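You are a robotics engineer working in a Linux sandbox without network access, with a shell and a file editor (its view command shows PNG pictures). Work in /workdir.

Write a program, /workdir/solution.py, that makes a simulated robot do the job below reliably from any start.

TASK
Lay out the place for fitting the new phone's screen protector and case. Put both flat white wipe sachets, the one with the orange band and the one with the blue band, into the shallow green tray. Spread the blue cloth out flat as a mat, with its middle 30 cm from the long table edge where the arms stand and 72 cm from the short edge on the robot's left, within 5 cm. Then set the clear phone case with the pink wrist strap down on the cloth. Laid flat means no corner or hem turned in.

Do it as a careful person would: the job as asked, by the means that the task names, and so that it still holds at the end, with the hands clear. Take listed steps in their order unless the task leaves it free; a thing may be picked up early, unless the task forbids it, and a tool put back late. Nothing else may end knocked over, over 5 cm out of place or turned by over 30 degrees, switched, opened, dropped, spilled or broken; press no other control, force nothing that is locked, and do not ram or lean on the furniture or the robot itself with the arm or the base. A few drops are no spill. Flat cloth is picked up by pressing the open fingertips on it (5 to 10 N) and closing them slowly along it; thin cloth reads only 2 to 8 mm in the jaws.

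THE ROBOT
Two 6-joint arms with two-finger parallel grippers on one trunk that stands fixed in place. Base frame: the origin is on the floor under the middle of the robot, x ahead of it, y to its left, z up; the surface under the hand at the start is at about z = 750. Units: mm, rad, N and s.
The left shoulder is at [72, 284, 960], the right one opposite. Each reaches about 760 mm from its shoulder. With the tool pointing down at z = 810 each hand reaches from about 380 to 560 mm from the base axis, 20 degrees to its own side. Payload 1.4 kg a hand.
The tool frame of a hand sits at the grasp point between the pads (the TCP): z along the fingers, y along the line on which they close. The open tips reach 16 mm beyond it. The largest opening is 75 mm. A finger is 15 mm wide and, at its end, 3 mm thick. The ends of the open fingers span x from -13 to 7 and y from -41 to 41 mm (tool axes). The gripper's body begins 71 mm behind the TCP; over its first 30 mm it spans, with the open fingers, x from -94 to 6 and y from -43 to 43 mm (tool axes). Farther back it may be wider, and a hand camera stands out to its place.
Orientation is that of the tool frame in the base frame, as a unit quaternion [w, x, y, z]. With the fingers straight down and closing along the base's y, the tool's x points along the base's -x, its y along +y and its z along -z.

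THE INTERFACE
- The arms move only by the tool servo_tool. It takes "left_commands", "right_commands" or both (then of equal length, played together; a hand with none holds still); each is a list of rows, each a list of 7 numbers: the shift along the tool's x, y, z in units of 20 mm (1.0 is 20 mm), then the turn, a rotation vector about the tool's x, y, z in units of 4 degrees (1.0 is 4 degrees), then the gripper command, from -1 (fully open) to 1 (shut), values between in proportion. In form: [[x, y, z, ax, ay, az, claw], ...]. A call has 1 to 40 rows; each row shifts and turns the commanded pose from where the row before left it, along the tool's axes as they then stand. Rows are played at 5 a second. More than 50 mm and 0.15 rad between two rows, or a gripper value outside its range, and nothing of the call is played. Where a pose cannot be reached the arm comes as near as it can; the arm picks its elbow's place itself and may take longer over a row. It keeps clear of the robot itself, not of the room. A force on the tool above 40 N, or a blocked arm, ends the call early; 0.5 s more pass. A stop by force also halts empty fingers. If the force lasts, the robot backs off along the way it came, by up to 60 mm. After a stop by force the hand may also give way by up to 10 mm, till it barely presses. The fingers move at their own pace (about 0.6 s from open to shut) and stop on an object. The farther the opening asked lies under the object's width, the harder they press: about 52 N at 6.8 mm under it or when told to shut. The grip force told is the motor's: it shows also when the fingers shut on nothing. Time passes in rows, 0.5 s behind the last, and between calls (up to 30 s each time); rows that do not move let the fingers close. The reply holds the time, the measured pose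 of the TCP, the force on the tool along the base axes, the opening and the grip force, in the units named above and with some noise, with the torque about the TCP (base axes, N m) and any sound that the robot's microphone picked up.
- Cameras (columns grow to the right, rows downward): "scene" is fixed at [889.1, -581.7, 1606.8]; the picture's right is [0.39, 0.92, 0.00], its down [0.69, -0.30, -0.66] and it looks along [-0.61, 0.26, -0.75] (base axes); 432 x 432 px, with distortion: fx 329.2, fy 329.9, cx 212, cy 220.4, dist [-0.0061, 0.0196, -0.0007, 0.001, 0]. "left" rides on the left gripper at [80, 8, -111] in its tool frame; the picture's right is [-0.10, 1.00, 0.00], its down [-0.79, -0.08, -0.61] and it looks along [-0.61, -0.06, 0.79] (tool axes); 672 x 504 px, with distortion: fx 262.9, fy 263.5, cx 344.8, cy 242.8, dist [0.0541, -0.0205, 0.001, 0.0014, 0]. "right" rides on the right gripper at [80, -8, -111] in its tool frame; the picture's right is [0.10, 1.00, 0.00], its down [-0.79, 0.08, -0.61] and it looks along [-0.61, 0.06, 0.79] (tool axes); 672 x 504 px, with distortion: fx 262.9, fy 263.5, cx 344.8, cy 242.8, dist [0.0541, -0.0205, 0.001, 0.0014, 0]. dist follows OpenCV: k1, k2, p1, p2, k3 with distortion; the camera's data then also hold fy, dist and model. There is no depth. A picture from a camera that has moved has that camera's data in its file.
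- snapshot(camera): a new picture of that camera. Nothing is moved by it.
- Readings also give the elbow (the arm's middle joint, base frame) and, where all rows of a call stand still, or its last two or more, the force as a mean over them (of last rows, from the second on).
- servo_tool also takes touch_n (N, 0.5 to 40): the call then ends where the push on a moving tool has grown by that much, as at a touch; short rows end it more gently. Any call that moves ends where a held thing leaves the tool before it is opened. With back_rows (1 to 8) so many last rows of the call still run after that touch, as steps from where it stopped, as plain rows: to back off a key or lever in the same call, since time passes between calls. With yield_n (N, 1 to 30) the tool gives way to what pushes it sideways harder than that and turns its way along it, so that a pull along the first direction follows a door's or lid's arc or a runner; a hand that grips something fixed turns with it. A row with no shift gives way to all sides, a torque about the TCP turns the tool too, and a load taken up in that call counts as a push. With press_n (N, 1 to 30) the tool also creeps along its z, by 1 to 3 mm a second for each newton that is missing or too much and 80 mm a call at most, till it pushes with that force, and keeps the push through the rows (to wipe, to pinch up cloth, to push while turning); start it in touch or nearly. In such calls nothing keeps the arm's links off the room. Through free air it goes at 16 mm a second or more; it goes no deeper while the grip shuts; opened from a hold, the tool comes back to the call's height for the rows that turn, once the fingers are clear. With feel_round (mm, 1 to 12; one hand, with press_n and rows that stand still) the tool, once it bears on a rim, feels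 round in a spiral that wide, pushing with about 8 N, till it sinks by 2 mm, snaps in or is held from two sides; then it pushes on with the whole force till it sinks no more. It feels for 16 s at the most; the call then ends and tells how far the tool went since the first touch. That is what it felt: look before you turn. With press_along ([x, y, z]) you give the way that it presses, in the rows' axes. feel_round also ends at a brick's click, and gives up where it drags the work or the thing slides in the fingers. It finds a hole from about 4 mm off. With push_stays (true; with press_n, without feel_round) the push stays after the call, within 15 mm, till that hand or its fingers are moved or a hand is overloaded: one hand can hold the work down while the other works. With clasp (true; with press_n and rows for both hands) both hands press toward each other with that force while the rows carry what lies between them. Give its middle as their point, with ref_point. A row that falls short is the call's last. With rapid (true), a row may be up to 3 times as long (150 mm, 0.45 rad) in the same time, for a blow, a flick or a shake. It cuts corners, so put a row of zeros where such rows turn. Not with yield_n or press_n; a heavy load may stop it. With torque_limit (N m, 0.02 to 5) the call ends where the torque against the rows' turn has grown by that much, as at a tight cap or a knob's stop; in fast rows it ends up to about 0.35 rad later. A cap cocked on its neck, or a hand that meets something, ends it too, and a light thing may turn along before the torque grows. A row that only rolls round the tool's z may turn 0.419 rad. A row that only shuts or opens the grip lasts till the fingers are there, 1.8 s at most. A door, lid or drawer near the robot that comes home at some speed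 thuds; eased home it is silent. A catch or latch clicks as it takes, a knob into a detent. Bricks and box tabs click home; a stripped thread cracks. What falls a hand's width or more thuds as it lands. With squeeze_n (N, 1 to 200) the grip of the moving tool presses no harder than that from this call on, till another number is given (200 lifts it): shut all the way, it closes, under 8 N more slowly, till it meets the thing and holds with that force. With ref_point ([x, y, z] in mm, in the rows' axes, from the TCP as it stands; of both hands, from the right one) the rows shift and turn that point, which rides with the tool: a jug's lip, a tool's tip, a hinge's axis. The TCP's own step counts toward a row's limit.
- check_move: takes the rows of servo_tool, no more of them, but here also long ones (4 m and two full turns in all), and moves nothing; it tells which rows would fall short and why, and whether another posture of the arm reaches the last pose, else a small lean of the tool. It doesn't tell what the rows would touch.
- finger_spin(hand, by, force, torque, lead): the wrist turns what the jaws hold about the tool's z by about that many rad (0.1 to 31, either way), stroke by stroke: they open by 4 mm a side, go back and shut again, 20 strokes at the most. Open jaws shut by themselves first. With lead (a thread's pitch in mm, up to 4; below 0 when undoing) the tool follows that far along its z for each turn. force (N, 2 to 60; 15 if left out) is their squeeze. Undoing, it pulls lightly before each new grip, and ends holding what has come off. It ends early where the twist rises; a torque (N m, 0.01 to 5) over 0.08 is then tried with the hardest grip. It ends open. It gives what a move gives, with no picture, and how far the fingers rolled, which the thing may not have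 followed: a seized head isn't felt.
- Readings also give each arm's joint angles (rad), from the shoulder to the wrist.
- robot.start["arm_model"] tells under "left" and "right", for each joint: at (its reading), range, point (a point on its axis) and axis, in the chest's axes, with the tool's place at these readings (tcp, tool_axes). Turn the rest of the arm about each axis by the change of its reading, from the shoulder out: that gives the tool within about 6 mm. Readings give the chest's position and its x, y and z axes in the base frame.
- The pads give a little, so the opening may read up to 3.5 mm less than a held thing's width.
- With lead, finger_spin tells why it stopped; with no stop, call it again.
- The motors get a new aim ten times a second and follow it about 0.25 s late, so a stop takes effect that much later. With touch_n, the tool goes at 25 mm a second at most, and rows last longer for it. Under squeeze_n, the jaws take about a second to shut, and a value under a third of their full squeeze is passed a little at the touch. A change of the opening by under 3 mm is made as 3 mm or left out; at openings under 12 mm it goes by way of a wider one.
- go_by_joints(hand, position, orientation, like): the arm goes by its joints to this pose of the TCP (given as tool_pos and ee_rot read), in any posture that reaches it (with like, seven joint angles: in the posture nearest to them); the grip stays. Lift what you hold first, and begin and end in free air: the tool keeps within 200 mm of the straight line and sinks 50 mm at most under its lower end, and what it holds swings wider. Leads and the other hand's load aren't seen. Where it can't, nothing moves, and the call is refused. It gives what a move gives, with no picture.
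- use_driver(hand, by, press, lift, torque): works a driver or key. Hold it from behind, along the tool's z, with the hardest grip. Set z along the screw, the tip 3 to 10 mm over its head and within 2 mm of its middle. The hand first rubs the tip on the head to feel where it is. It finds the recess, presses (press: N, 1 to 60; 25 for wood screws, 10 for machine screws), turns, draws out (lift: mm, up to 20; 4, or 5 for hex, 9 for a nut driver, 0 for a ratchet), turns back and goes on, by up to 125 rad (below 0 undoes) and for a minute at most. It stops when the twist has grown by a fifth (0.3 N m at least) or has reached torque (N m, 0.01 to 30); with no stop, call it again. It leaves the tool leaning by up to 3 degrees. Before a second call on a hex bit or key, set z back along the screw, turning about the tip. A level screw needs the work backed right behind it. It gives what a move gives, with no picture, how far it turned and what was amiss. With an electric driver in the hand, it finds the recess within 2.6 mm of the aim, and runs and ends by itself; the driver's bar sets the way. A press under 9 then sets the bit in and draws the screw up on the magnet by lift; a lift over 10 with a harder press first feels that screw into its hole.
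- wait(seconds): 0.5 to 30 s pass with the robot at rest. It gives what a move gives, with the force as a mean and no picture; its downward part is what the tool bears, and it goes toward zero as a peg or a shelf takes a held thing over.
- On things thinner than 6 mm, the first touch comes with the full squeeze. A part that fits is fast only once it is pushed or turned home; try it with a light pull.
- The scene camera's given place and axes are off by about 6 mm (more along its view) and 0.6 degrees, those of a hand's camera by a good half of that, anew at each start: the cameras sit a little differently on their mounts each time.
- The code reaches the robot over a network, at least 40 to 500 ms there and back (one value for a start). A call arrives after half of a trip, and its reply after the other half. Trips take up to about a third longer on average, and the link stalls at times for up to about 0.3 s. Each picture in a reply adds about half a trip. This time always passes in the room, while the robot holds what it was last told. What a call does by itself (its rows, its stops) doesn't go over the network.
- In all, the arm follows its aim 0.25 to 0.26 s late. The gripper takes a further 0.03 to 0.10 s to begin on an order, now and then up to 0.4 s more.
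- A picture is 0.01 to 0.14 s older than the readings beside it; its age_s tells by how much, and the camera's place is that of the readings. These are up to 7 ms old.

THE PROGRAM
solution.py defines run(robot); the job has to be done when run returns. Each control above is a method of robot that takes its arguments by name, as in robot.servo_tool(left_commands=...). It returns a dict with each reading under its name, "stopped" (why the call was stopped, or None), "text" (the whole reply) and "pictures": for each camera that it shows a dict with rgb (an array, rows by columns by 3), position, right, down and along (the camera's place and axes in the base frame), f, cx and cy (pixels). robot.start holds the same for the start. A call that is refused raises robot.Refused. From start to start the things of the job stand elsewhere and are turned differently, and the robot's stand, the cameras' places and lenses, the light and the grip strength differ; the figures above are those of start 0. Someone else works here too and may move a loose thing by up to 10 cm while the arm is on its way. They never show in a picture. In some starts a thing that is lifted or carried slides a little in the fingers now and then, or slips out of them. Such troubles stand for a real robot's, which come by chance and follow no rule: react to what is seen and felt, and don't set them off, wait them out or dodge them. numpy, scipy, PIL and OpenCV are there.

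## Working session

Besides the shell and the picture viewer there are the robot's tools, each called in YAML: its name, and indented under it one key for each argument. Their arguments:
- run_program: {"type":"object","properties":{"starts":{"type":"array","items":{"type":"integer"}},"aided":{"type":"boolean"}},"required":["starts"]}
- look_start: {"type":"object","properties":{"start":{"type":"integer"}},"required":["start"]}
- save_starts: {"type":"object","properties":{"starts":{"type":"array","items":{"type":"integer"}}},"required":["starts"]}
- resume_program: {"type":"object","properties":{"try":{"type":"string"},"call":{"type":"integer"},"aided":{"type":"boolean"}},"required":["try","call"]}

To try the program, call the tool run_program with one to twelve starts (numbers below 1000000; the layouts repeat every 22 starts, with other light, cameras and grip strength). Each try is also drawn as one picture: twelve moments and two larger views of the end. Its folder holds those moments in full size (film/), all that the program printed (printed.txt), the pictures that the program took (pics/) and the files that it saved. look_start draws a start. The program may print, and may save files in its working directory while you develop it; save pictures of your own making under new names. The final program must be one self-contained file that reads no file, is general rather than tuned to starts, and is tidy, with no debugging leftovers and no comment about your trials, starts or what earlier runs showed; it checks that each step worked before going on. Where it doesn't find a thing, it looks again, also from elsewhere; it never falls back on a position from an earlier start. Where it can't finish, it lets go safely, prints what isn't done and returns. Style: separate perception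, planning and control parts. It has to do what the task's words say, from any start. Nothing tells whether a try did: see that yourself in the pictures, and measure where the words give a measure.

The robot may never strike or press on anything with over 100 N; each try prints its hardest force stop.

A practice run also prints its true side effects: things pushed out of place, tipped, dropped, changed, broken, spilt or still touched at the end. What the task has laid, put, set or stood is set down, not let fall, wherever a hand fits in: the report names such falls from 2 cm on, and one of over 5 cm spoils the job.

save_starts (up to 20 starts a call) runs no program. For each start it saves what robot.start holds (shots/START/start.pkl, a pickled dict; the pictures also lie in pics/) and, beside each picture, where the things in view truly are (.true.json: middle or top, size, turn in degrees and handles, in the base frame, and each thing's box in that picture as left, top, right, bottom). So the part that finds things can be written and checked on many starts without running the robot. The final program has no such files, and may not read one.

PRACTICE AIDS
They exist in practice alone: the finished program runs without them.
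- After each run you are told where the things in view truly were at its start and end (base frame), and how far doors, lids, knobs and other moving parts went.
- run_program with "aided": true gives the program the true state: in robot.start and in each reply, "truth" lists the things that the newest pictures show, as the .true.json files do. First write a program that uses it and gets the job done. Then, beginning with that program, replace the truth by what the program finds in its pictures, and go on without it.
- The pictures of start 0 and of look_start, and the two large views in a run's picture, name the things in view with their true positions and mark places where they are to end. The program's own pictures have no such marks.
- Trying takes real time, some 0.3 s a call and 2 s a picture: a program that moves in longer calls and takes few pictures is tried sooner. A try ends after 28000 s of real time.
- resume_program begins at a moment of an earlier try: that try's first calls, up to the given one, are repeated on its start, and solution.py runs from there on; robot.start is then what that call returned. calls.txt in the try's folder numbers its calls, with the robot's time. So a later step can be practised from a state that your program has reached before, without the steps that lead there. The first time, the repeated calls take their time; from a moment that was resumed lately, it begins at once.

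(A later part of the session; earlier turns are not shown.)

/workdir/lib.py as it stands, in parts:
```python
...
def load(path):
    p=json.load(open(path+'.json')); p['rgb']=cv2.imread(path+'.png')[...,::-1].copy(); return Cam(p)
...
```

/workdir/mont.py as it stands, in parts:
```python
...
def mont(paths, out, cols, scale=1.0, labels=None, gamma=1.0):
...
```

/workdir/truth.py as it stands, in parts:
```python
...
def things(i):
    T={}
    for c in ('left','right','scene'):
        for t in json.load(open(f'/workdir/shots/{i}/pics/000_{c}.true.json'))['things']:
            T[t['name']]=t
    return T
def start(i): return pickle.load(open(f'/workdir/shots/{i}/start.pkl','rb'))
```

```bash
cd /workdir && ls && cat build.sh && cat src/a_head.py && cat src/b_see.py
```

```text
__pycache__
boxfit.py
build.sh
calib.py
core.py
ev1.py
ev2.py
fit.py
kin.py
lib.py
m.png
mont.py
o1.txt
o2.txt
pics
runs
shots
show.py
sol.py
solution.py
src
st.py
start0
truth.py
v2.py
cat src/[a-z]_*.py > sol.py
"""Lay out the place for fitting a phone's screen protector and case.

Both wipe sachets go into the tray, the cloth is slid flat to its place on the
table, and the clear case is set down on the cloth.

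The file has four parts: perception, planning, control and the job itself.
Units are mm and rad in the robot's base frame. A flat thing's pose is (x, y, yaw).
"""
import copy
import itertools
from collections import namedtuple

import cv2
import numpy as np
from scipy.ndimage import map_coordinates
from scipy.optimize import least_squares
from scipy.spatial.transform import Rotation

TABLE_Z = 750.0
MAT_FROM_LONG_EDGE = 300.0
MAT_FROM_LEFT_EDGE = 720.0

# Half sizes along a thing's own x and y. A sachet's band and the case's strap lie at +y.
SACHET_HALF = np.array([27.5, 25.0])
TRAY_HALF = np.array([48.5, 92.5])
CLOTH_HALF = np.array([74.0, 74.0])
CASE_HALF = np.array([39.5, 83.5])

# The plate that carries the arms overhangs the table: its low and high corner.
PLATE = np.array([[-80.0, -425.0, 795.0], [168.0, 425.0, 862.0]])
TIP = np.array([-3.0, 0.0, 16.0])       # midway between the fingertips, in the tool frame
DEG = np.pi / 180


def turn(vector):
    """Rotation matrix of a rotation vector."""
    return cv2.Rodrigues(np.asarray(vector, float))[0]


def turn_vector(matrix):
    return Rotation.from_matrix(matrix).as_rotvec()


def heading(angle):
    return np.array([np.cos(angle), np.sin(angle)])


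def bearing(vector):
    return np.arctan2(vector[1], vector[0])


def wrap(angle, period=2 * np.pi):
    return (angle + period / 2) % period - period / 2


def distance(a, b):
    return np.linalg.norm(np.asarray(a)[..., :2] - np.asarray(b)[..., :2], axis=-1)


def to_world(pose, points):
    c, s = heading(pose[2])
    return np.asarray(points, float) @ np.array([[c, s], [-s, c]]) + pose[:2]


def to_local(pose, points):
    c, s = heading(pose[2])
    return (np.asarray(points, float) - pose[:2]) @ np.array([[c, -s], [s, c]])


def gap(pose, half, points):
    """Distance of points from a rectangle, negative inside it."""
    beyond = np.abs(to_local(pose, points)) - half
    return np.linalg.norm(np.maximum(beyond, 0), axis=-1) + np.minimum(beyond.max(-1), 0)


# ---------------------------------------------------------------- perception

class Camera:
    """One picture and the camera that took it; tcp is given for a camera on a hand."""

    def __init__(self, picture, tcp=None):
        self.rgb = np.asarray(picture["rgb"], np.float32)
        self.position = np.array(picture["position"], float)
        axes = np.array([picture["right"], picture["down"], picture["along"]], float).T
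        self.axes = Rotation.from_matrix(axes).as_matrix()
        self.focal = np.array([picture["f"], picture.get("fy", picture["f"])])
        self.centre = np.array([picture["cx"], picture["cy"]])
        self.dist = np.array(picture.get("dist", np.zeros(5)), float)
        self.tcp = tcp

    def corrected(self, error):
        """The camera of a hand whose reading is off by (tilt about x, tilt about y, height)."""
        camera, tilt = copy.copy(self), turn([error[0], error[1], 0])
        camera.axes = tilt @ self.axes
        camera.position = self.tcp + tilt @ (self.position - self.tcp) + [0, 0, error[2]]
        return camera

    def project(self, points):
        q = (points - self.position) @ self.axes
        depth = np.maximum(q[..., 2], 1.0)
        x, y = q[..., 0] / depth, q[..., 1] / depth
        r2 = x * x + y * y
        k1, k2, p1, p2, k3 = self.dist
        radial = 1 + r2 * (k1 + r2 * (k2 + r2 * k3))
        pixels = np.stack([x * radial + 2 * p1 * x * y + p2 * (r2 + 2 * x * x),
                           y * radial + p1 * (r2 + 2 * y * y) + 2 * p2 * x * y], -1)
        return np.where((r2 < 3.2)[..., None], pixels * self.focal + self.centre, -1e4)

    def sees(self, points):
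        """Which points lie in the picture and not behind the robot's plate."""
        pixels = self.project(points)
        inside = ((pixels > 2) & (pixels < np.array(self.rgb.shape[1::-1]) - 3)).all(-1)
        rays = self.position - points + 1e-6
        a, b = (PLATE[0] - points) / rays, (PLATE[1] - points) / rays
        enter, leave = np.minimum(a, b).max(-1), np.maximum(a, b).min(-1)
        return inside & ~((enter < leave) & (enter < 1))


class TopView:
    """A picture redrawn as a map of the table: rows run along x, columns along y."""

    def __init__(self, camera, centre, half, cell, height=0.0, yaw=0.0):
        self.cell, self.frame = cell, np.array([centre[0], centre[1], yaw])
        self.half = np.broadcast_to(half, 2)
        steps = [np.arange(-h, h, cell) for h in self.half]
        self.xy = to_world(self.frame, np.stack(np.meshgrid(*steps, indexing="ij"), -1))
        points = np.dstack([self.xy, np.full(self.xy.shape[:2], TABLE_Z + height)])
        pixels = camera.project(points).astype(np.float32)
        self.seen = camera.sees(points)
        smooth = cv2.GaussianBlur(camera.rgb, (0, 0), 0.6)
        self.rgb = cv2.remap(smooth, pixels[..., 0], pixels[..., 1], cv2.INTER_LINEAR)
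        self.rgb[~self.seen] = 40

    def mean_over(self, values, region, reach, yaw):
        """For each cell, the mean of values over a region that is centred there and turned by yaw."""
        n = int(reach / self.cell) + 1
        steps = (np.arange(-2 * n - 1, 2 * n + 1) + 0.5) * self.cell / 2
        local = to_local(np.array([0, 0, yaw]), np.stack(np.meshgrid(steps, steps, indexing="ij"), -1))
        kernel = region(local[..., 0], local[..., 1]).astype(np.float32)
        kernel = cv2.resize(kernel, (2 * n + 1, 2 * n + 1), interpolation=cv2.INTER_AREA)
        return cv2.filter2D(values, -1, kernel / kernel.sum(), borderType=cv2.BORDER_CONSTANT)

    def best_poses(self, score_at, yaws, count=3, apart=50.0):
        """The highest peaks of a score over places and yaws, as (score, pose)."""
        best = np.full(self.seen.shape, -np.inf)
        best_yaw = np.zeros(self.seen.shape)
        for yaw in yaws:
            score = score_at(yaw)
            best_yaw[score > best] = yaw
            best = np.maximum(best, score)
        found = []
        for _ in range(count):
            cell = np.unravel_index(best.argmax(), best.shape)
            found.append((best[cell], np.array([*self.xy[cell], best_yaw[cell]])))
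            best[distance(self.xy, self.xy[cell]) < apart] = -np.inf
        return found


def logs(rgb):
    return np.moveaxis(np.log(np.maximum(rgb, 0) + 20), -1, 0)


def brightness(rgb):
    return np.log(rgb.max(-1) + 20)


def blueness(rgb):
    r, g, b = logs(rgb)
    return np.minimum(b - r, 3 * (b - g))


def orangeness(rgb):
    r, g, b = logs(rgb)
    return np.minimum(r - b, 3 * (r - g))


def greenness(rgb):
    r, g, b = logs(rgb)
    return np.minimum(g - r, 2 * (g - b) + 0.4 * (g - r) + 0.1)


def pinkness(rgb):
    r, g, b = logs(rgb)
    return np.minimum(r + b - 2 * g, 2 * (r - g) + 0.05)


def band(half, inner, outer):
    """Region between two rectangles, given by how far they lie outside one of the half sizes."""
    def region(x, y):
        beyond = np.maximum(np.abs(x) - half[0], np.abs(y) - half[1])
        return (beyond > inner) & (beyond < outer)
    return region


def scan_sachet(view, colour):
    """A white field that stands out from the table, with a coloured band along one side."""
    light, tint = brightness(view.rgb), np.clip(colour(view.rgb), -0.1, 0.8)
    gaudy = np.ptp(logs(view.rgb), axis=0)
    around = band(SACHET_HALF, 5, 13)

    def field(x, y):
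        return (np.abs(x) < 25) & (y > -23) & (y < 7)

    def stripe(x, y):
        return (np.abs(x) < 25) & (y > 12) & (y < 24)

    def beside(x, y):
        return around(x, y) & (y > 10)

    def score(yaw):
        def mean(values, region):
            return view.mean_over(values, region, 58, yaw)
        white = mean(light, field)
        tinted = mean(tint, stripe) - np.maximum(mean(tint, beside), 0) - np.maximum(1.5 * mean(gaudy, field) - 0.12, 0)
        stands_out = np.clip(white - mean(light, around), 0, 1) * np.clip(white - 4.3, 0, 0.6) / 0.6
        return np.sqrt(np.clip(tinted, 0, None) * stands_out)
    return view.best_poses(score, np.arange(0, 360, 15) * DEG)


def scan_tray(view):
    """A green frame."""
    green = np.clip((greenness(view.rgb) - 0.08) / 0.3, 0, 1)

    def score(yaw):
        return (view.mean_over(green, band(TRAY_HALF, -9, 0), 125, yaw)
                - view.mean_over(green, band(TRAY_HALF, 5, 14), 125, yaw))
    return view.best_poses(score, np.arange(0, 180, 5) * DEG)


def scan_cloth(view):
    """A blue square that is bluer than what lies around it; hidden parts count for little."""
    blue = np.clip(blueness(view.rgb), 0.1, 0.45) * view.seen
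    seen = view.seen.astype(np.float32)

    def score(yaw):
        def level(region):
            share = view.mean_over(seen, region, 130, yaw)
            return (view.mean_over(blue, region, 130, yaw) + 0.005) / (share + 0.05), share
        (whole, share), (hem, _) = level(band(CLOTH_HALF, -99, 0)), level(band(CLOTH_HALF, -14, -2))
        outside = level(band(CLOTH_HALF, 3, 15))[0]
        return ((whole + hem) / 2 - outside) / 0.35 * np.clip(share, 0, 1) ** 0.25
    return view.best_poses(score, np.arange(0, 90, 5) * DEG)


def scan_case(view):
    """A thin pink outline, with the pink strap at one end."""
    pink = np.clip(pinkness(view.rgb), 0, 0.15) / 0.15
    strap = pink * np.clip(brightness(view.rgb) - 4.2, 0, 0.5) * 2

    def collar(x, y):
        return (np.hypot(x, y - CASE_HALF[1]) < 55) & (y > CASE_HALF[1] + 8)

    def score(yaw):
        def mean(values, region):
            return view.mean_over(values, region, 142, yaw)
        rim = mean(pink, band(CASE_HALF, -3.5, 3.5))
        flanks = np.maximum(mean(pink, band(CASE_HALF, -16, -8)), mean(pink, band(CASE_HALF, 8, 16)))
        return (rim - flanks) * (0.7 + np.minimum(3 * mean(strap, collar), 0.3))
    return view.best_poses(score, np.arange(0, 360, 5) * DEG)


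def edge_votes(view):
    """Per cell, how much it looks like the table's long edge and like its left edge.

    The view's rows run away from the robot. The floor is yellower than the table and mostly lighter.
    """
    _, g, b = logs(view.rgb)
    votes = []
    for axis, way in ((0, -1), (1, 1)):
        def step(values):
            values = cv2.blur(values, (3, 3))
            return np.roll(values, -2 * way, axis) - np.roll(values, 2 * way, axis)
        vote = np.clip(step(g - b) / 0.1, -1, 1) + np.clip(step(g) / 0.5, -0.3, 1)
        seen = cv2.erode(view.seen.astype(np.uint8), np.ones((9, 9)), borderValue=0)
        votes.append(np.clip(vote, -0.5, 1.2) * seen)
    return votes


def scan_table(cameras, on_table):
    """The table's near left corner as a pose whose x points across the table.

    Returns it with the lengths of the long and the left edge that were seen.
    """
    def best_corner(yaw, cell):
        frame = np.array([*on_table.mean(0), yaw])
        views = [TopView(camera, frame, (650, 900), cell, yaw=yaw) for camera in cameras]
        front, left = (sum(votes) for votes in zip(*map(edge_votes, views)))
        front = np.cumsum(front, axis=1) * cell
        left = np.cumsum(left[::-1], axis=0)[::-1] * cell
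        corner = to_local(frame, views[0].xy)
        things, robot = to_local(frame, on_table), to_local(frame, [0, 0])
        possible = ((corner[..., 0] < things[:, 0].min()) & (corner[..., 0] > robot[0])
                    & (corner[..., 1] > things[:, 1].max()))
        score = np.where(possible, front + left, -np.inf)
        at = np.unravel_index(score.argmax(), score.shape)
        return score[at], np.array([*views[0].xy[at], yaw]), (front[at], left[at])

    def best_of(yaws, cell):
        return max((best_corner(yaw, cell) for yaw in yaws), key=lambda found: found[0])
    rough = best_of(np.arange(-80, 81, 2) * DEG, 8.0)[1][2]
    return best_of(rough + np.arange(-2, 2.1, 0.25) * DEG, 3.0)[1:]


def mat_place(corner):
    return to_world(corner, [MAT_FROM_LONG_EDGE, -MAT_FROM_LEFT_EDGE])
```

```bash
cd /workdir && cat kin.py core.py fit.py && cat solution.py
```

```text
import numpy as np
from scipy.spatial.transform import Rotation as Rot
def rv(v):
    v=np.asarray(v,float); a=np.linalg.norm(v)
    if a<1e-12: return np.eye(3)
    k=v/a; K=np.array([[0,-k[2],k[1]],[k[2],0,-k[0]],[-k[1],k[0],0]])
    return np.eye(3)+np.sin(a)*K+(1-np.cos(a))*K@K
def logr(R): return Rot.from_matrix(R).as_rotvec()
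def quat(q): return Rot.from_quat([q[1],q[2],q[3],q[0]]).as_matrix()
DOWN=np.diag([-1.,1,-1])
class Kin:
    def __init__(s,start,hand):
        m=start['arm_model'][hand]; s.c=np.array(start['chest position'],float)
        s.use=[0,1,3,4,5,6]
        s.q0=np.array(m['at'])[s.use]; s.lim=np.array(m['range'])[s.use]
        s.pt=np.array(m['point'])[s.use]+s.c; s.ax=np.array(m['axis'])[s.use]
        s.ax/=np.linalg.norm(s.ax,axis=1)[:,None]
        s.p0=np.array(m['tcp'])+s.c; s.R0=np.array(m['tool_axes']).T
        s.base=s.pt[0]
    def fk(s,q,jac=False):
        R=np.eye(3); t=np.zeros(3); A=[];P=[]
        for i in range(6):
            A.append(R@s.ax[i]); P.append(R@s.pt[i]+t)
            Q=rv(s.ax[i]*(q[i]-s.q0[i])); t=t+R@(s.pt[i]-Q@s.pt[i]); R=R@Q
        p=R@s.p0+t; R=R@s.R0
        if not jac: return p,R
        A=np.array(A);P=np.array(P)
        return p,R,np.r_[np.cross(A,p-P).T,A.T],P
    def ik(s,p,R,q=None):
        q=(s.q0 if q is None else q).copy()
        for it in range(60):
            pp,RR,J,_=s.fk(q,True)
            e=np.r_[p-pp,200*logr(R@RR.T)]
            if np.linalg.norm(e)<0.3: break
            J[3:]*=200
            d=J.T@np.linalg.solve(J@J.T+100*np.eye(6),e)
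            d*=min(1,0.4/np.abs(d).max())
            q=np.clip(q+d,s.lim[:,0],s.lim[:,1])
        return q,np.linalg.norm(e)
import numpy as np, pickle
from kin import *
from lib import *
np.set_printoptions(precision=1,suppress=True,linewidth=170)
def truth(r):
    J=r['truth']; J=J['things'] if isinstance(J,dict) else J
    return {t['name']:t for t in J}
def yawR(deg): return rv([0,0,np.radians(deg)])@DOWN
class Arm:
    def __init__(s,robot,h):
        s.robot=robot; s.h=h; s.kin=Kin(robot.start,h); s.read(robot.start); s.cp,s.cR=s.p.copy(),s.R.copy(); s.g=s.w/-37.5+1; s.quiet=False
        s.g=float(np.clip(s.g,-1,1))
    def read(s,r):
        h=s.h; s.p=np.array(r[h+'_tool_pos'],float); s.R=quat(r[h+'_ee_rot']); s.F=np.array(r[h+'_ft_force']); s.w=r[h+'_width']; s.r=r; s.q=np.array(r[h+'_joint angles'])[[0,1,3,4,5,6]]
    def rows(s,p,R,step=30,turn=.12,n=1):
        p0,R0=s.cp,s.cR; w=logr(R0.T@R)
        n=max(n,int(np.ceil(max(np.linalg.norm(p-p0)/step,np.linalg.norm(w)/turn))))
        rows=[];Rc=R0
        for i in range(n):
            rows.append([float(v) for v in list(Rc.T@(p-p0)/n/20)+list(np.degrees(w/n)/4)+[s.g]]); Rc=Rc@rv(w/n)
        return rows
    def move(s,p=None,R=None,width=None,step=30,n=1,tag='',**kw):
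        p=s.cp if p is None else np.array(p,float); R=s.cR if R is None else R
        if width is not None: s.g=1-width/37.5
        rows=s.rows(p,R,step,n=n)
        for i in range(0,len(rows),40):
            r=s.robot.servo_tool(**{s.h+'_commands':rows[i:i+40]},**kw)
        s.read(r); s.cp,s.cR=p.copy(),R.copy()
        if not s.quiet: print(tag,s.h[0],'at',s.p,'err',s.p-p,np.degrees(logr(s.R@R.T)),'F',s.F,'T',r[s.h+'_wrist_torque'],'w',s.w,r[s.h+'_grasp_force'],r['stopped'] or '','t',r['time'],*[k for k in r if 'sound' in k or 'heard' in k])
        if r['stopped'] or 'press_n' in kw: s.cp=s.p.copy()
        return r
    def by(s,d,**kw): return s.move(s.cp+np.array(d,float),**kw)
    def check(s,p,R): 
        return s.robot.check_move(**{s.h+'_commands':s.rows(np.array(p,float),R,1000,10)})
LOG=[]
def snap(robot,c,tag=''):
    r=robot.snapshot(camera=c); LOG.append((tag,r)); pickle.dump(LOG,open('log.pkl','wb')); return r
import numpy as np, cv2, copy
from scipy.optimize import least_squares
from scipy.ndimage import map_coordinates
from kin import rv
from lib import Cam
TABLE=750.
def side(a,b,z_near,z_far,n,t0=.1,t1=.9):
    a,b=np.array(a,float),np.array(b,float); d=(b-a)/np.linalg.norm(b-a)
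    return [[*(a+(b-a)*t),d[1],-d[0],z_near,z_far] for t in np.linspace(t0,t1,n)]
def rect(w,h,z_near,z_far,n):
    c=[(w/2,-h/2),(w/2,h/2),(-w/2,h/2),(-w/2,-h/2)]
    return np.array(sum((side(c[i],c[(i+1)%4],z_near,z_far,n) for i in range(4)),[]))
SACHET=rect(55,50,0.5,2.6,16)
TRAY=np.array(sum((side((s*48.5,s*-92.5),(s*48.5,s*-70),0,11.4,4,.2,1)+side((s*48.5,s*70),(s*48.5,s*92.5),0,11.4,4,0,.8)+side((s*48.5,s*-28),(s*48.5,s*28),0,3,8,0,1)+side((s*48.5,s*92.5),(s*-48.5,s*92.5),0,11.4,12) for s in(1,-1)),[]))
def value(rgb): return np.sqrt(rgb.max(2).astype(np.float32))
def green(rgb):
    s=np.sqrt(rgb.astype(np.float32)); return s[...,1]-s[...,0]
def corrected(cam,tcp,e):
    c=copy.copy(cam); E=rv([e[0],e[1],0]); c.R=E@cam.R; c.pos=tcp+E@(cam.pos-tcp)+[0,0,e[2]]; return c
def place(model,pose,cam):
    c,s=np.cos(pose[2]),np.sin(pose[2]); Q=np.array([[c,-s],[s,c]])
    P=model[:,:2]@Q.T+pose[:2]; N=model[:,2:4]@Q.T
    near=((cam.pos[:2]-P)*N).sum(1)>0
    return np.c_[P,TABLE+np.where(near,model[:,4],model[:,5])],np.c_[N,np.zeros(len(N))]
def fit(cam,tcp,model,chan,pose,e0=(0,0,0),sig=(.05,.05,10),reaches=(10,6,3,2,1.5),gmin=.25):
    img=cv2.GaussianBlur(chan(cam.rgb),(0,0),.8); H,W=img.shape
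    x=np.r_[pose,e0]; x0=x.copy(); sig=np.r_[50,50,1,sig]
    for reach in reaches:
        c=corrected(cam,tcp,x[3:]); P,N=place(model,x[:3],c)
        u=c.project(P); tg=c.project(P+np.c_[-N[:,1],N[:,0],N[:,2]])-u; out=c.project(P+N)-u
        n=np.c_[-tg[:,1],tg[:,0]]; n/=np.linalg.norm(n,axis=1)[:,None]+1e-9; k=(n*out).sum(1); n*=np.sign(k)[:,None]
        r=np.maximum(np.abs(k)*reach,1.5); s=np.linspace(-1,1,61)
        pts=u[:,None]+(r[:,None]*s)[...,None]*n[:,None]
        def at(q): return map_coordinates(img,[q[...,1],q[...,0]],order=1,mode='nearest')
        g=at(pts-.75*n[:,None])-at(pts+.75*n[:,None]); j=g.argmax(1); I=np.arange(len(j))
        w=np.clip(g-.7*g.max(1)[:,None],0,None)*(np.abs(np.arange(61)-j[:,None])*r[:,None]/30<2); w+=1e-9
        U=(pts*w[...,None]).sum(1)/w.sum(1)[:,None]
        ok=(g[I,j]>gmin)&(j>0)&(j<60)&(U>2).all(1)&(U<[W-3,H-3]).all(1)
        if ok.sum()<12: return None
        def f(x):
            c=corrected(cam,tcp,x[3:]); return np.r_[((c.project(place(model,x[:3],c)[0])-U)*n).sum(1)[ok],.5*(x-x0)/sig]
        sol=least_squares(f,x,loss='cauchy',f_scale=max(.5,reach/4),x_scale=[1,1,.02,.01,.01,1]); x=sol.x
    res=np.abs(sol.fun[:ok.sum()]); J=sol.jac; sd=.5*np.sqrt(np.diag(np.linalg.inv(J.T@J)))
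    return dict(pose=x[:3],e=x[3:],inl=(res<1).sum()/len(model),res=np.median(res),sd=sd,U=U[ok])
def fmt(f): return 'none' if f is None else 'xy %s yaw %.1f tilt %s dz %.1f inl %.2f res %.2f sd %s'%(f['pose'][:2].round(1),np.degrees(f['pose'][2]),np.degrees(f['e'][:2]).round(1),f['e'][2],f['inl'],f['res'],(f['sd']*[1,1,57,57,57,1]).round(1))
import sys; sys.path.insert(0,'/workdir')
from core import *
from fit import *
def look(robot,A,model,chan,pose,e,wide=False):
    r=robot.snapshot(camera=A.h); cam=Cam(r['pictures'][A.h])
    best=None
    for d in ([(0,0)]+([(i,j) for i in(-14,0,14) for j in(-14,0,14)] if wide else [])):
        f=fit(cam,A.p,model,chan,np.array(pose)+[*d,0],e)
        if f and (best is None or f['inl']>best['inl']): best=f
    return best
def settle(A,p,R,**kw):
    A.move(p,R,**kw)
    d=np.array(p)-A.p
    if np.linalg.norm(d)>3: A.by(d*.8,tag='fix'); A.cp=np.array(p,float)

def run(robot):
    sys.stdout=open('out.txt','w',buffering=1)
    T=truth(robot.start); L=Arm(robot,'left'); R=Arm(robot,'right')
    R.move([330,-330,950],DOWN)
    tr=T['fitting tray']; pose=np.array([*tr['centre'][:2],np.radians(tr['yaw'])])
    L.move([*pose[:2]+[40,0],840],yawR(-20)); f=look(robot,L,TRAY,green,pose,np.zeros(3),True); e=f['e']; print(fmt(f))
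    t=T['clear phone case']; c=np.array(t['centre']); a=np.radians(t['yaw']); u=np.array([np.cos(a),np.sin(a),0])
    g=c+39.5*u; yaw=t['yaw']+90; Q=rv([e[0],e[1],0]).T@yawR(yaw)
    def tcp(z): return np.array([*g[:2],z-e[2]])-Q@[-3,0,16]
    def rep(tag):
        r=snap(robot,'left'); r2=snap(robot,'scene'); t={**truth(r),**truth(r2)}
        for n in('clear phone case','wrist strap','paper sleeve'): print('   ',tag,n,{k:v for k,v in t.get(n,{}).items() if k in('centre','yaw','tilt','corners','foot_top_z')})
    settle(L,tcp(830),Q,width=30); snap(robot,'left')
    settle(L,tcp(785),Q); snap(robot,'left')
    L.move(tcp(750),Q,step=6,tag='down'); snap(robot,'left')
    L.move(width=0,n=5,tag='close'); rep('closed')
    L.by([0,0,40],step=6,tag='lift'); rep('lift')
    L.by([-40,0,50],step=10,tag='lift'); rep('lift')
    L.by([-30,0,60],step=10,tag='lift'); rep('lift')
    L.move([470,60,900],yawR(-60),step=15); rep('carry')
    L.move([440,20,820],step=10); rep('low')
    L.move([420,20,768],step=6); rep('low')
    L.move(width=25,n=3); L.by([0,0,60]); rep('end')
```

```bash
cd /workdir && cat truth.py lib.py ev1.py ev2.py show.py mont.py v2.py; ls runs; ls runs/010*; python3 -c "
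import pickle
s=pickle.load(open('shots/0/start.pkl','rb')); print(s.keys()); print(s['arm_model']['left'])"
```

```text
import json, pickle, numpy as np
def things(i):
    T={}
    for c in ('left','right','scene'):
        for t in json.load(open(f'/workdir/shots/{i}/pics/000_{c}.true.json'))['things']:
            T[t['name']]=t
    return T
def start(i): return pickle.load(open(f'/workdir/shots/{i}/start.pkl','rb'))
import numpy as np, cv2, json
from scipy.spatial.transform import Rotation as Rot
class Cam:
    def __init__(s,p):
        s.rgb=p.get('rgb'); s.pos=np.array(p['position'],float)
        R=np.array([p['right'],p['down'],p['along']],float).T
        u,_,vt=np.linalg.svd(R); s.R=u@vt
        s.K=np.array([[p['f'],0,p['cx']],[0,p.get('fy',p['f']),p['cy']],[0,0,1.]]); s.dist=np.array(p.get('dist',[0]*5),float)
    def project(s,P):
        P=np.asarray(P,float); q=(P-s.pos)@s.R
        z=np.maximum(q[...,2],1e-3); x=q[...,0]/z; y=q[...,1]/z
        r2=x*x+y*y; k1,k2,p1,p2,k3=s.dist
        f=1+k1*r2+k2*r2*r2+k3*r2**3
        u=x*f+2*p1*x*y+p2*(r2+2*x*x); v=y*f+p1*(r2+2*y*y)+2*p2*x*y
        out=np.stack([s.K[0,0]*u+s.K[0,2],s.K[1,1]*v+s.K[1,2]],-1)
        out[(r2>3.2)|(q[...,2]<1)]=-1e4
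        return out
    def rays(s,px):
        n=cv2.undistortPoints(np.asarray(px,float).reshape(-1,1,2),s.K,s.dist).reshape(-1,2)
        return np.c_[n,np.ones(len(n))]@s.R.T
    def ground(s,px,z=750):
        r=s.rays(px); return s.pos+r*((z-s.pos[2])/r[:,2])[:,None]
    def top(s,x0,x1,y0,y1,res=2,z=750):
        X,Y=np.meshgrid(np.arange(x1,x0,-res),np.arange(y1,y0,-res),indexing='ij')
        uv=s.project(np.stack([X,Y,np.full(X.shape,z)],-1)).astype(np.float32)
        return cv2.remap(s.rgb,uv[...,0],uv[...,1],cv2.INTER_CUBIC)
def load(path):
    p=json.load(open(path+'.json')); p['rgb']=cv2.imread(path+'.png')[...,::-1].copy(); return Cam(p)
def outline(t):
    if 'corners' in t: return np.array(t['corners'])
    if 'size' not in t: return None
    c=np.array(t.get('centre',t.get('top'))); a=np.radians(t['yaw']); u=np.array([np.cos(a),np.sin(a),0]); v=np.array([-u[1],u[0],0])
    return np.array([c+i*u*t['size'][0]/2+j*v*t['size'][1]/2 for i,j in((1,1),(1,-1),(-1,-1),(-1,1))])
import sys,time
from sol import *; from truth import *
N=int(sys.argv[2]) if len(sys.argv)>2 else 102
K={'wet':('wet wipe sachet',lambda v:scan_sachet(v,blueness),3,2.6,360,0),'dry':('dry wipe sachet',lambda v:scan_sachet(v,orangeness),3,2.6,360,0),'tray':('fitting tray',scan_tray,4,8,180,0),'cloth':('microfibre cloth',scan_cloth,5,1,90,0),'case':('clear phone case',scan_case,3,11,360,0)}
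for k in sys.argv[1].split(','):
    name,fn,cell,h,per,off=K[k]; good=[];false=[];errs=[]; t0=time.time()
    for i in range(N):
        s=start(i); t=things(i)[name]; cam=Camera(s['pictures']['scene'])
        c=fn(TopView(cam,(420,-30),(450,680),cell,h))
        d=[distance(p,t['centre']) for _,p in c]
        if d[0]>42: print(k,i,'MISS',[(round(float(sc),2),round(float(x))) for (sc,_),x in zip(c,d)])
        else: good.append(c[0][0]); errs.append((d[0],abs(wrap(c[0][1][2]/DEG-t.get('yaw',0),per)) if 'yaw' in t else 0))
        false.append(max([sc for (sc,_),x in zip(c,d) if x>60],default=0))
    print(k,'true',np.percentile(good,[0,3,10,50]).round(2),'false',np.percentile(false,[50,90,97,100]).round(2),'err',np.percentile(errs,[50,90,100],axis=0).T.round(),'t %.1f'%((time.time()-t0)/N))
import sys,time
from sol import *; from truth import *; from boxfit import boxfit; import lib, json
np.set_printoptions(precision=0,suppress=True)
E=[]
for i in range(int(sys.argv[1]),102,2):
    s=start(i); T=things(i); cam=Camera(s['pictures']['scene']); t0=time.time()
    lc=lib.Cam(s['pictures']['scene']); tc,x,res,n=boxfit(lc,json.load(open(f'shots/{i}/pics/000_scene.true.json'))['things'])
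    app=lambda P: lc.ground(tc.project(np.array([P],float)))[0,:2]
    on=np.array([app(T[n]['centre']) for n in('fitting tray','microfibre cloth','clear phone case')])
    c,L=scan_table([cam],on); p=T['clear middle patch']; e=to_local(np.r_[app(p['top']),c[2]],mat_place(c)); E.append(np.linalg.norm(e))
    if E[-1]>16 or min(L)<200: print(i,'err',e,'yaw err %.1f'%(c[2]/DEG-p['yaw']-90),np.array(L),'cam',to_local(c,cam.position[:2]),'%.1f'%(time.time()-t0))
print(np.percentile(E,[50,80,90,100]))
import sys,glob,os
from mont import *
# show.py RUN pattern first last cols scale
d=sorted(glob.glob('runs/*'))[-1] if sys.argv[1]=='.' else glob.glob('runs/%03d_*'%int(sys.argv[1]))[0]
f=sorted(glob.glob(d+'/pics/*.png')); f=[x for x in f if not os.path.basename(x).startswith('000')]
if len(sys.argv)>2 and sys.argv[2]!='all':
    sel=sys.argv[2]
    if sel in('left','right','scene'): f=[x for x in f if sel in os.path.basename(x)]
    elif sel=='hand': f=[x for x in f if 'scene' not in os.path.basename(x)]
    elif ':' in sel: a,b=sel.split(':'); f=[x for x in f if int(a)<=int(os.path.basename(x)[:3])<=int(b)]
    else: f=[x for x in f if str(int(os.path.basename(x)[:3])) in sel.split(',')]
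cols=int(sys.argv[3]) if len(sys.argv)>3 else 3; sc=float(sys.argv[4]) if len(sys.argv)>4 else .7
mont(f,'m.png',cols,sc,[os.path.basename(x)[:-4] for x in f],gamma=.75); print(d,len(f))
import sys, cv2, numpy as np
def mont(paths, out, cols, scale=1.0, labels=None, gamma=1.0):
    ims=[]
    for i,p in enumerate(paths):
        im=cv2.imread(p) if isinstance(p,str) else p.copy()
        if gamma!=1.0: im=(255*(im/255.0)**gamma).astype(np.uint8)
        im=cv2.resize(im,None,fx=scale,fy=scale,interpolation=cv2.INTER_AREA if scale<1 else cv2.INTER_CUBIC)
        cv2.putText(im,str(labels[i] if labels else i),(4,16),cv2.FONT_HERSHEY_SIMPLEX,0.5,(0,255,255),1)
        ims.append(im)
    h=max(i.shape[0] for i in ims); w=max(i.shape[1] for i in ims)
    rows=(len(ims)+cols-1)//cols
    M=np.zeros((rows*h,cols*w,3),np.uint8)
    for k,im in enumerate(ims):
        M[k//cols*h:k//cols*h+im.shape[0],k%cols*w:k%cols*w+im.shape[1]]=im
    cv2.imwrite(out,M)
import sys
from sol import *; from truth import *; from mont import mont
ims=[];lab=[]
for h in sys.argv[2].split(','):
  for i in map(int,sys.argv[1].split(',')):
    s=start(i); T=things(i); p=T['clear middle patch']; yaw=(p['yaw']+90)*DEG
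    fr=np.array([*p['top'][:2],yaw]); v=TopView(Camera(s['pictures'][h]),to_world(fr,[-50,450]),(480,580),3.6,yaw=yaw)
    ims.append(v.rgb[::-1,::-1,::-1].astype(np.uint8)); lab.append(f'{i}{h[0]}')
mont(ims,'m.png',6,labels=lab,gamma=.65)
003_start1
004_start1
005_start9
006_start19
007_start18
007_start19
008_start18
009_start17
009_start3
010_start1
calls.txt
film
film.png
log.pkl
out.txt
pics
printed.txt
solution.py
dict_keys(['stopped', 'text', 'time', 'left_tool_pos', 'left_ee_rot', 'left_ft_force', 'left_wrist_torque', 'left_width', 'left_grasp_force', 'left_joint angles', 'left_elbow', 'right_tool_pos', 'right_ee_rot', 'right_ft_force', 'right_wrist_torque', 'right_width', 'right_grasp_force', 'right_joint angles', 'right_elbow', 'chest position', 'chest axes', 'pictures', 'arm_model'])
{'at': [0.90234, 0.55659, 0.0, 1.17932, 1.39626, 1.56277, 0.89867], 'range': [[-2.58309, 3.01942], [-1.53589, 2.05949], [0.0, 0.0], [0.03491, 3.05433], [-1.53589, 1.53589], [0.03491, 3.10669], [-2.05949, 2.05949]], 'point': [[60.0, 300.0, -40.9], [72.4, 284.3, 0.0], [72.4, 284.3, 0.0], [158.8, 174.8, 224.1], [314.7, -22.6, 243.0], [339.7, -54.1, 169.4], [315.2, -23.5, 133.7]], 'axis': [[0.0, 0.0, -1.0], [0.7847, 0.6198, 0.0], [0.0, 0.0, 0.0], [0.7847, 0.6198, 0.0], [0.7847, 0.6198, 0.0], [0.6198, -0.7847, 0.0093], [0.0005, 0.0122, 0.9999]], 'slides': [False, False, False, False, False, False, False], 'tcp': [271.1, -25.0, 2.8], 'tool_axes': [[-1.0, 0.0036, 0.0004], [0.0036, 0.9999, -0.0122], [-0.0005, -0.0122, -0.9999]]}
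```

View /workdir/start0/pics/000_scene.png

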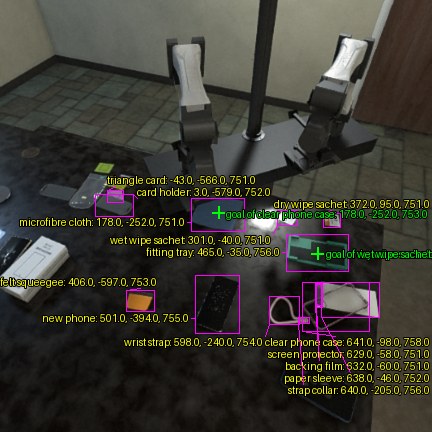

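```bash
cd /workdir && cat > lay.py <<'E'
from truth import *
import numpy as np
def f(t): 
    c=t.get('centre',t.get('top')); return '%4d %4d %4d'%(c[0],c[1],t.get('yaw',0))
for i in range(22):
    T={}
    for k in range(i,102,22): T.update(things(k))
    print('%2d'%i,' | '.join(f(T[n]) for n in('wet wipe sachet','dry wipe sachet','fitting tray','microfibre cloth','clear middle patch','clear phone case','new phone')))
T={}
for k in range(1,102,22): T.update(things(k))
for n,t in T.items(): print(n,{k:v for k,v in t.items() if k not in('name','box')})
E
python3 lay.py
```

```text
 0  301  -40   33 |  372   95  150 |  465  -35  143 |  178 -252    0 |  163 -474 -135 |  641  -98 -178 |  501 -394 -135
 1  211   84  159 |  198  232   33 |  351  235  -10 |  304  -52    0 |  450 -220  -90 |  522  384 -133 |  632   76  -90
 2  237  114  -29 |  243  289 -105 |  366  461  -17 |  354   -2    0 |  500 -170  -90 |  572  434 -133 |  682  126  -90
 3  376  134 -149 |  253  228  178 |  327  416 -122 |  354  -52    0 |  500 -220  -90 |  572  384 -133 |  682   76  -90
 4  359    0  111 |  330   86  -56 |  502   62   48 |  213 -216    0 |  198 -438 -135 |  676  -63 -178 |  536 -358 -135
 5  284 -194  -40 |  434   83 -159 |  488 -206 -142 |  213 -287    0 |  198 -509 -135 |  676 -133 -178 |  536 -429 -135
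 6  299   78  -67 |  273  206  -29 |  345  362 -116 |  354  -52    0 |  500 -220  -90 |  572  384 -133 |  682   76  -90
 7  358 -164  -37 |  479   57    3 |  486  -83  132 |  284 -287    0 |  269 -509 -135 |  747 -133 -178 |  607 -429 -135
 8  339  138 -110 |  270  301 -143 |  351  406   96 |  354   -2    0 |  500 -170  -90 |  572  434 -133 |  682  126  -90
 9  293 -126  -41 |  218  -38  118 |  445  -37  130 |  142 -287    0 |  127 -509 -135 |  605 -133 -178 |  465 -429 -135
10  266  138  104 |  267  245 -102 |  386  256  169 |  354 -102    0 |  500 -270  -90 |  572  334 -133 |  682   26  -90
11  256  112   79 |  247  445   93 |  354  357 -170 |  304   -2    0 |  450 -170  -90 |  522  434 -133 |  632  126  -90
12  239  182  -85 |  343  353   87 |  449  176  101 |  354  -52    0 |  500 -220  -90 |  572  384 -133 |  682   76  -90
13  334 -145  -18 |  346  -37  132 |  525  -95  116 |  249 -322    0 |  233 -544 -135 |  711 -169 -178 |  571 -464 -135Traceback (most recent call last):
  File "/workdir/lay.py", line 8, in <module>
    print('%2d'%i,' | '.join(f(T[n]) for n in('wet wipe sachet','dry wipe sachet','fitting tray','microfibre cloth','clear middle patch','clear phone case','new phone')))
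                  ~~~~~~~~~~^^^^^^^^^^^^^^^^^^^^^^^^^^^^^^^^^^^^^^^^^^^^^^^^^^^^^^^^^^^^^^^^^^^^^^^^^^^^^^^^^^^^^^^^^^^^^^^^^^^^^^^^^^^^^^^^^^^^^^^^^^^^^^^^^^^^^^^^^^^^^
  File "/workdir/lay.py", line 8, in <genexpr>
    print('%2d'%i,' | '.join(f(T[n]) for n in('wet wipe sachet','dry wipe sachet','fitting tray','microfibre cloth','clear middle patch','clear phone case','new phone')))
                               ~^^^
KeyError: 'new phone'
```

```bash
cd /workdir && sed -i "s/f(T\[n\]) for n/f(T[n]) if n in T else '' for n/; s/for i in range(22)/for i in range(14,22)/" lay.py && python3 lay.py
```

```text
14  281  160 -137 |  253  444   80 |  373  348   24 |  354   -2    0 |  500 -170  -90 |  572  434 -133 | 
15  233   28  -60 |  294  303   14 |  349  418   86 |  354  -52    0 |  500 -220  -90 |  572  384 -133 |  682   76  -90
16  314 -187  -39 |  385  121  155 |  416  -44  136 |  178 -252    0 |  163 -474 -135 |  641  -98 -178 |  501 -393 -135
17  344  144  132 |  210  384   25 |  336  263  -92 |  304   -2    0 |  450 -170  -90 |  522  434 -133 |  632  126  -90
18  298  102   64 |  272  274   67 |  407  162 -173 |  354 -102    0 |  500 -270  -90 |  572  334 -133 |  682   26  -90
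19  378   65 -166 |  301  313  -95 |  412  348  176 |  354  -52    0 |  500 -220  -90 |  572  384 -133 |  682   76  -90
20  242  124  -93 |  256  281 -103 |  366  315  -12 |  354  -52    0 |  500 -220  -90 |  572  384 -133 |  682   76  -90
21  240 -160 -102 |  299  -23  128 |  448 -112  148 |  178 -322    0 |  163 -544 -135 |  641 -169 -178 |  501 -464 -135
dry wipe sachet {'centre': [198.0, 232.0, 751.0], 'size': [55.0, 50.0, 3.0], 'yaw': 33.0, 'tilt': 0, 'foot_top_z': [750.0, 753.0]}
fitting tray {'centre': [351.0, 235.0, 756.0], 'size': [97.0, 185.0, 12.0], 'yaw': -10.0, 'tilt': 0, 'foot_top_z': [750.0, 761.0]}
wet wipe sachet {'centre': [211.0, 84.0, 751.0], 'size': [55.0, 50.0, 3.0], 'yaw': 159.0, 'tilt': 0, 'foot_top_z': [750.0, 753.0]}
microfibre cloth {'centre': [304.0, -52.0, 751.0], 'corners': [[381.0, -121.0, 751.0], [369.0, 26.0, 751.0], [222.0, 18.0, 751.0], [234.0, -129.0, 751.0]], 'top_z': 752.0, 'own_corners': [[222.0, 18.0, 751.0], [234.0, -129.0, 751.0], [381.0, -121.0, 751.0], [369.0, 26.0, 751.0]], 'lies_open': 1.0}
clear middle patch {'top': [450.0, -220.0, 750.0], 'size': [200.0, 260.0], 'yaw': -90.0}
clear phone case {'centre': [522.0, 384.0, 758.0], 'size': [85.0, 173.0, 11.0], 'yaw': -133.0, 'tilt': 2, 'foot_top_z': [750.0, 766.0]}
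screen protector {'centre': [486.0, 404.0, 751.0], 'size': [72.0, 160.0, 0.0], 'yaw': -170.0, 'tilt': 0, 'foot_top_z': [750.0, 752.0]}
backing film {'centre': [490.0, 405.0, 751.0], 'size': [79.0, 160.0, 0.0], 'yaw': -170.0, 'tilt': 0, 'foot_top_z': [750.0, 751.0]}
paper sleeve {'centre': [484.0, 419.0, 752.0], 'corners': [[537.0, 349.0, 751.0], [511.0, 500.0, 752.0], [431.0, 487.0, 752.0], [457.0, 335.0, 751.0]], 'top_z': 755.0}
wrist strap {'centre': [593.0, 253.0, 754.0], 'corners': [[630.0, 242.0, 753.0], [605.0, 297.0, 756.0], [550.0, 247.0, 753.0], [596.0, 219.0, 753.0]], 'top_z': 756.0}
card holder {'centre': [411.0, -407.0, 752.0], 'size': [132.0, 63.0, 3.0], 'yaw': -92.0, 'tilt': 1, 'foot_top_z': [750.0, 754.0]}
new phone {'centre': [632.0, 76.0, 755.0], 'size': [76.0, 164.0, 10.0], 'yaw': -90.0, 'tilt': 1, 'foot_top_z': [749.0, 761.0]}
triangle card {'centre': [369.0, -431.0, 751.0], 'size': [54.0, 57.0, 1.0], 'yaw': -54.0, 'tilt': 1, 'foot_top_z': [750.0, 752.0]}
strap collar {'centre': [597.0, 308.0, 756.0], 'moves': 'turns', 'axis': [0.93, 0.38, -0.03], 'pivot': [592.0, 321.0, 756.0], 'now': -0.8, 'shut_open': [-95.0, 95.0]}
trapezium card {'centre': [286.0, -441.0, 750.0], 'size': [62.0, 58.0, 1.0], 'yaw': -86.0, 'tilt': 0, 'foot_top_z': [750.0, 751.0]}
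circle card {'centre': [350.0, -453.0, 750.0], 'size': [52.0, 46.0, 1.0], 'yaw': -90.0, 'tilt': 0, 'foot_top_z': [750.0, 751.0]}
star card {'centre': [309.0, -463.0, 751.0], 'size': [86.0, 49.0, 1.0], 'yaw': -90.0, 'tilt': 1, 'foot_top_z': [750.0, 752.0]}
```

```bash
cd /workdir && python3 - <<'E'
from mont import *
L=[20,68,78,1,7,9,65,75,87,92,101,4]
mont([f'shots/{i}/pics/000_scene.png' for i in L],'m.png',4,1.0,L,gamma=.65)
E
```

```text
(no output)
```

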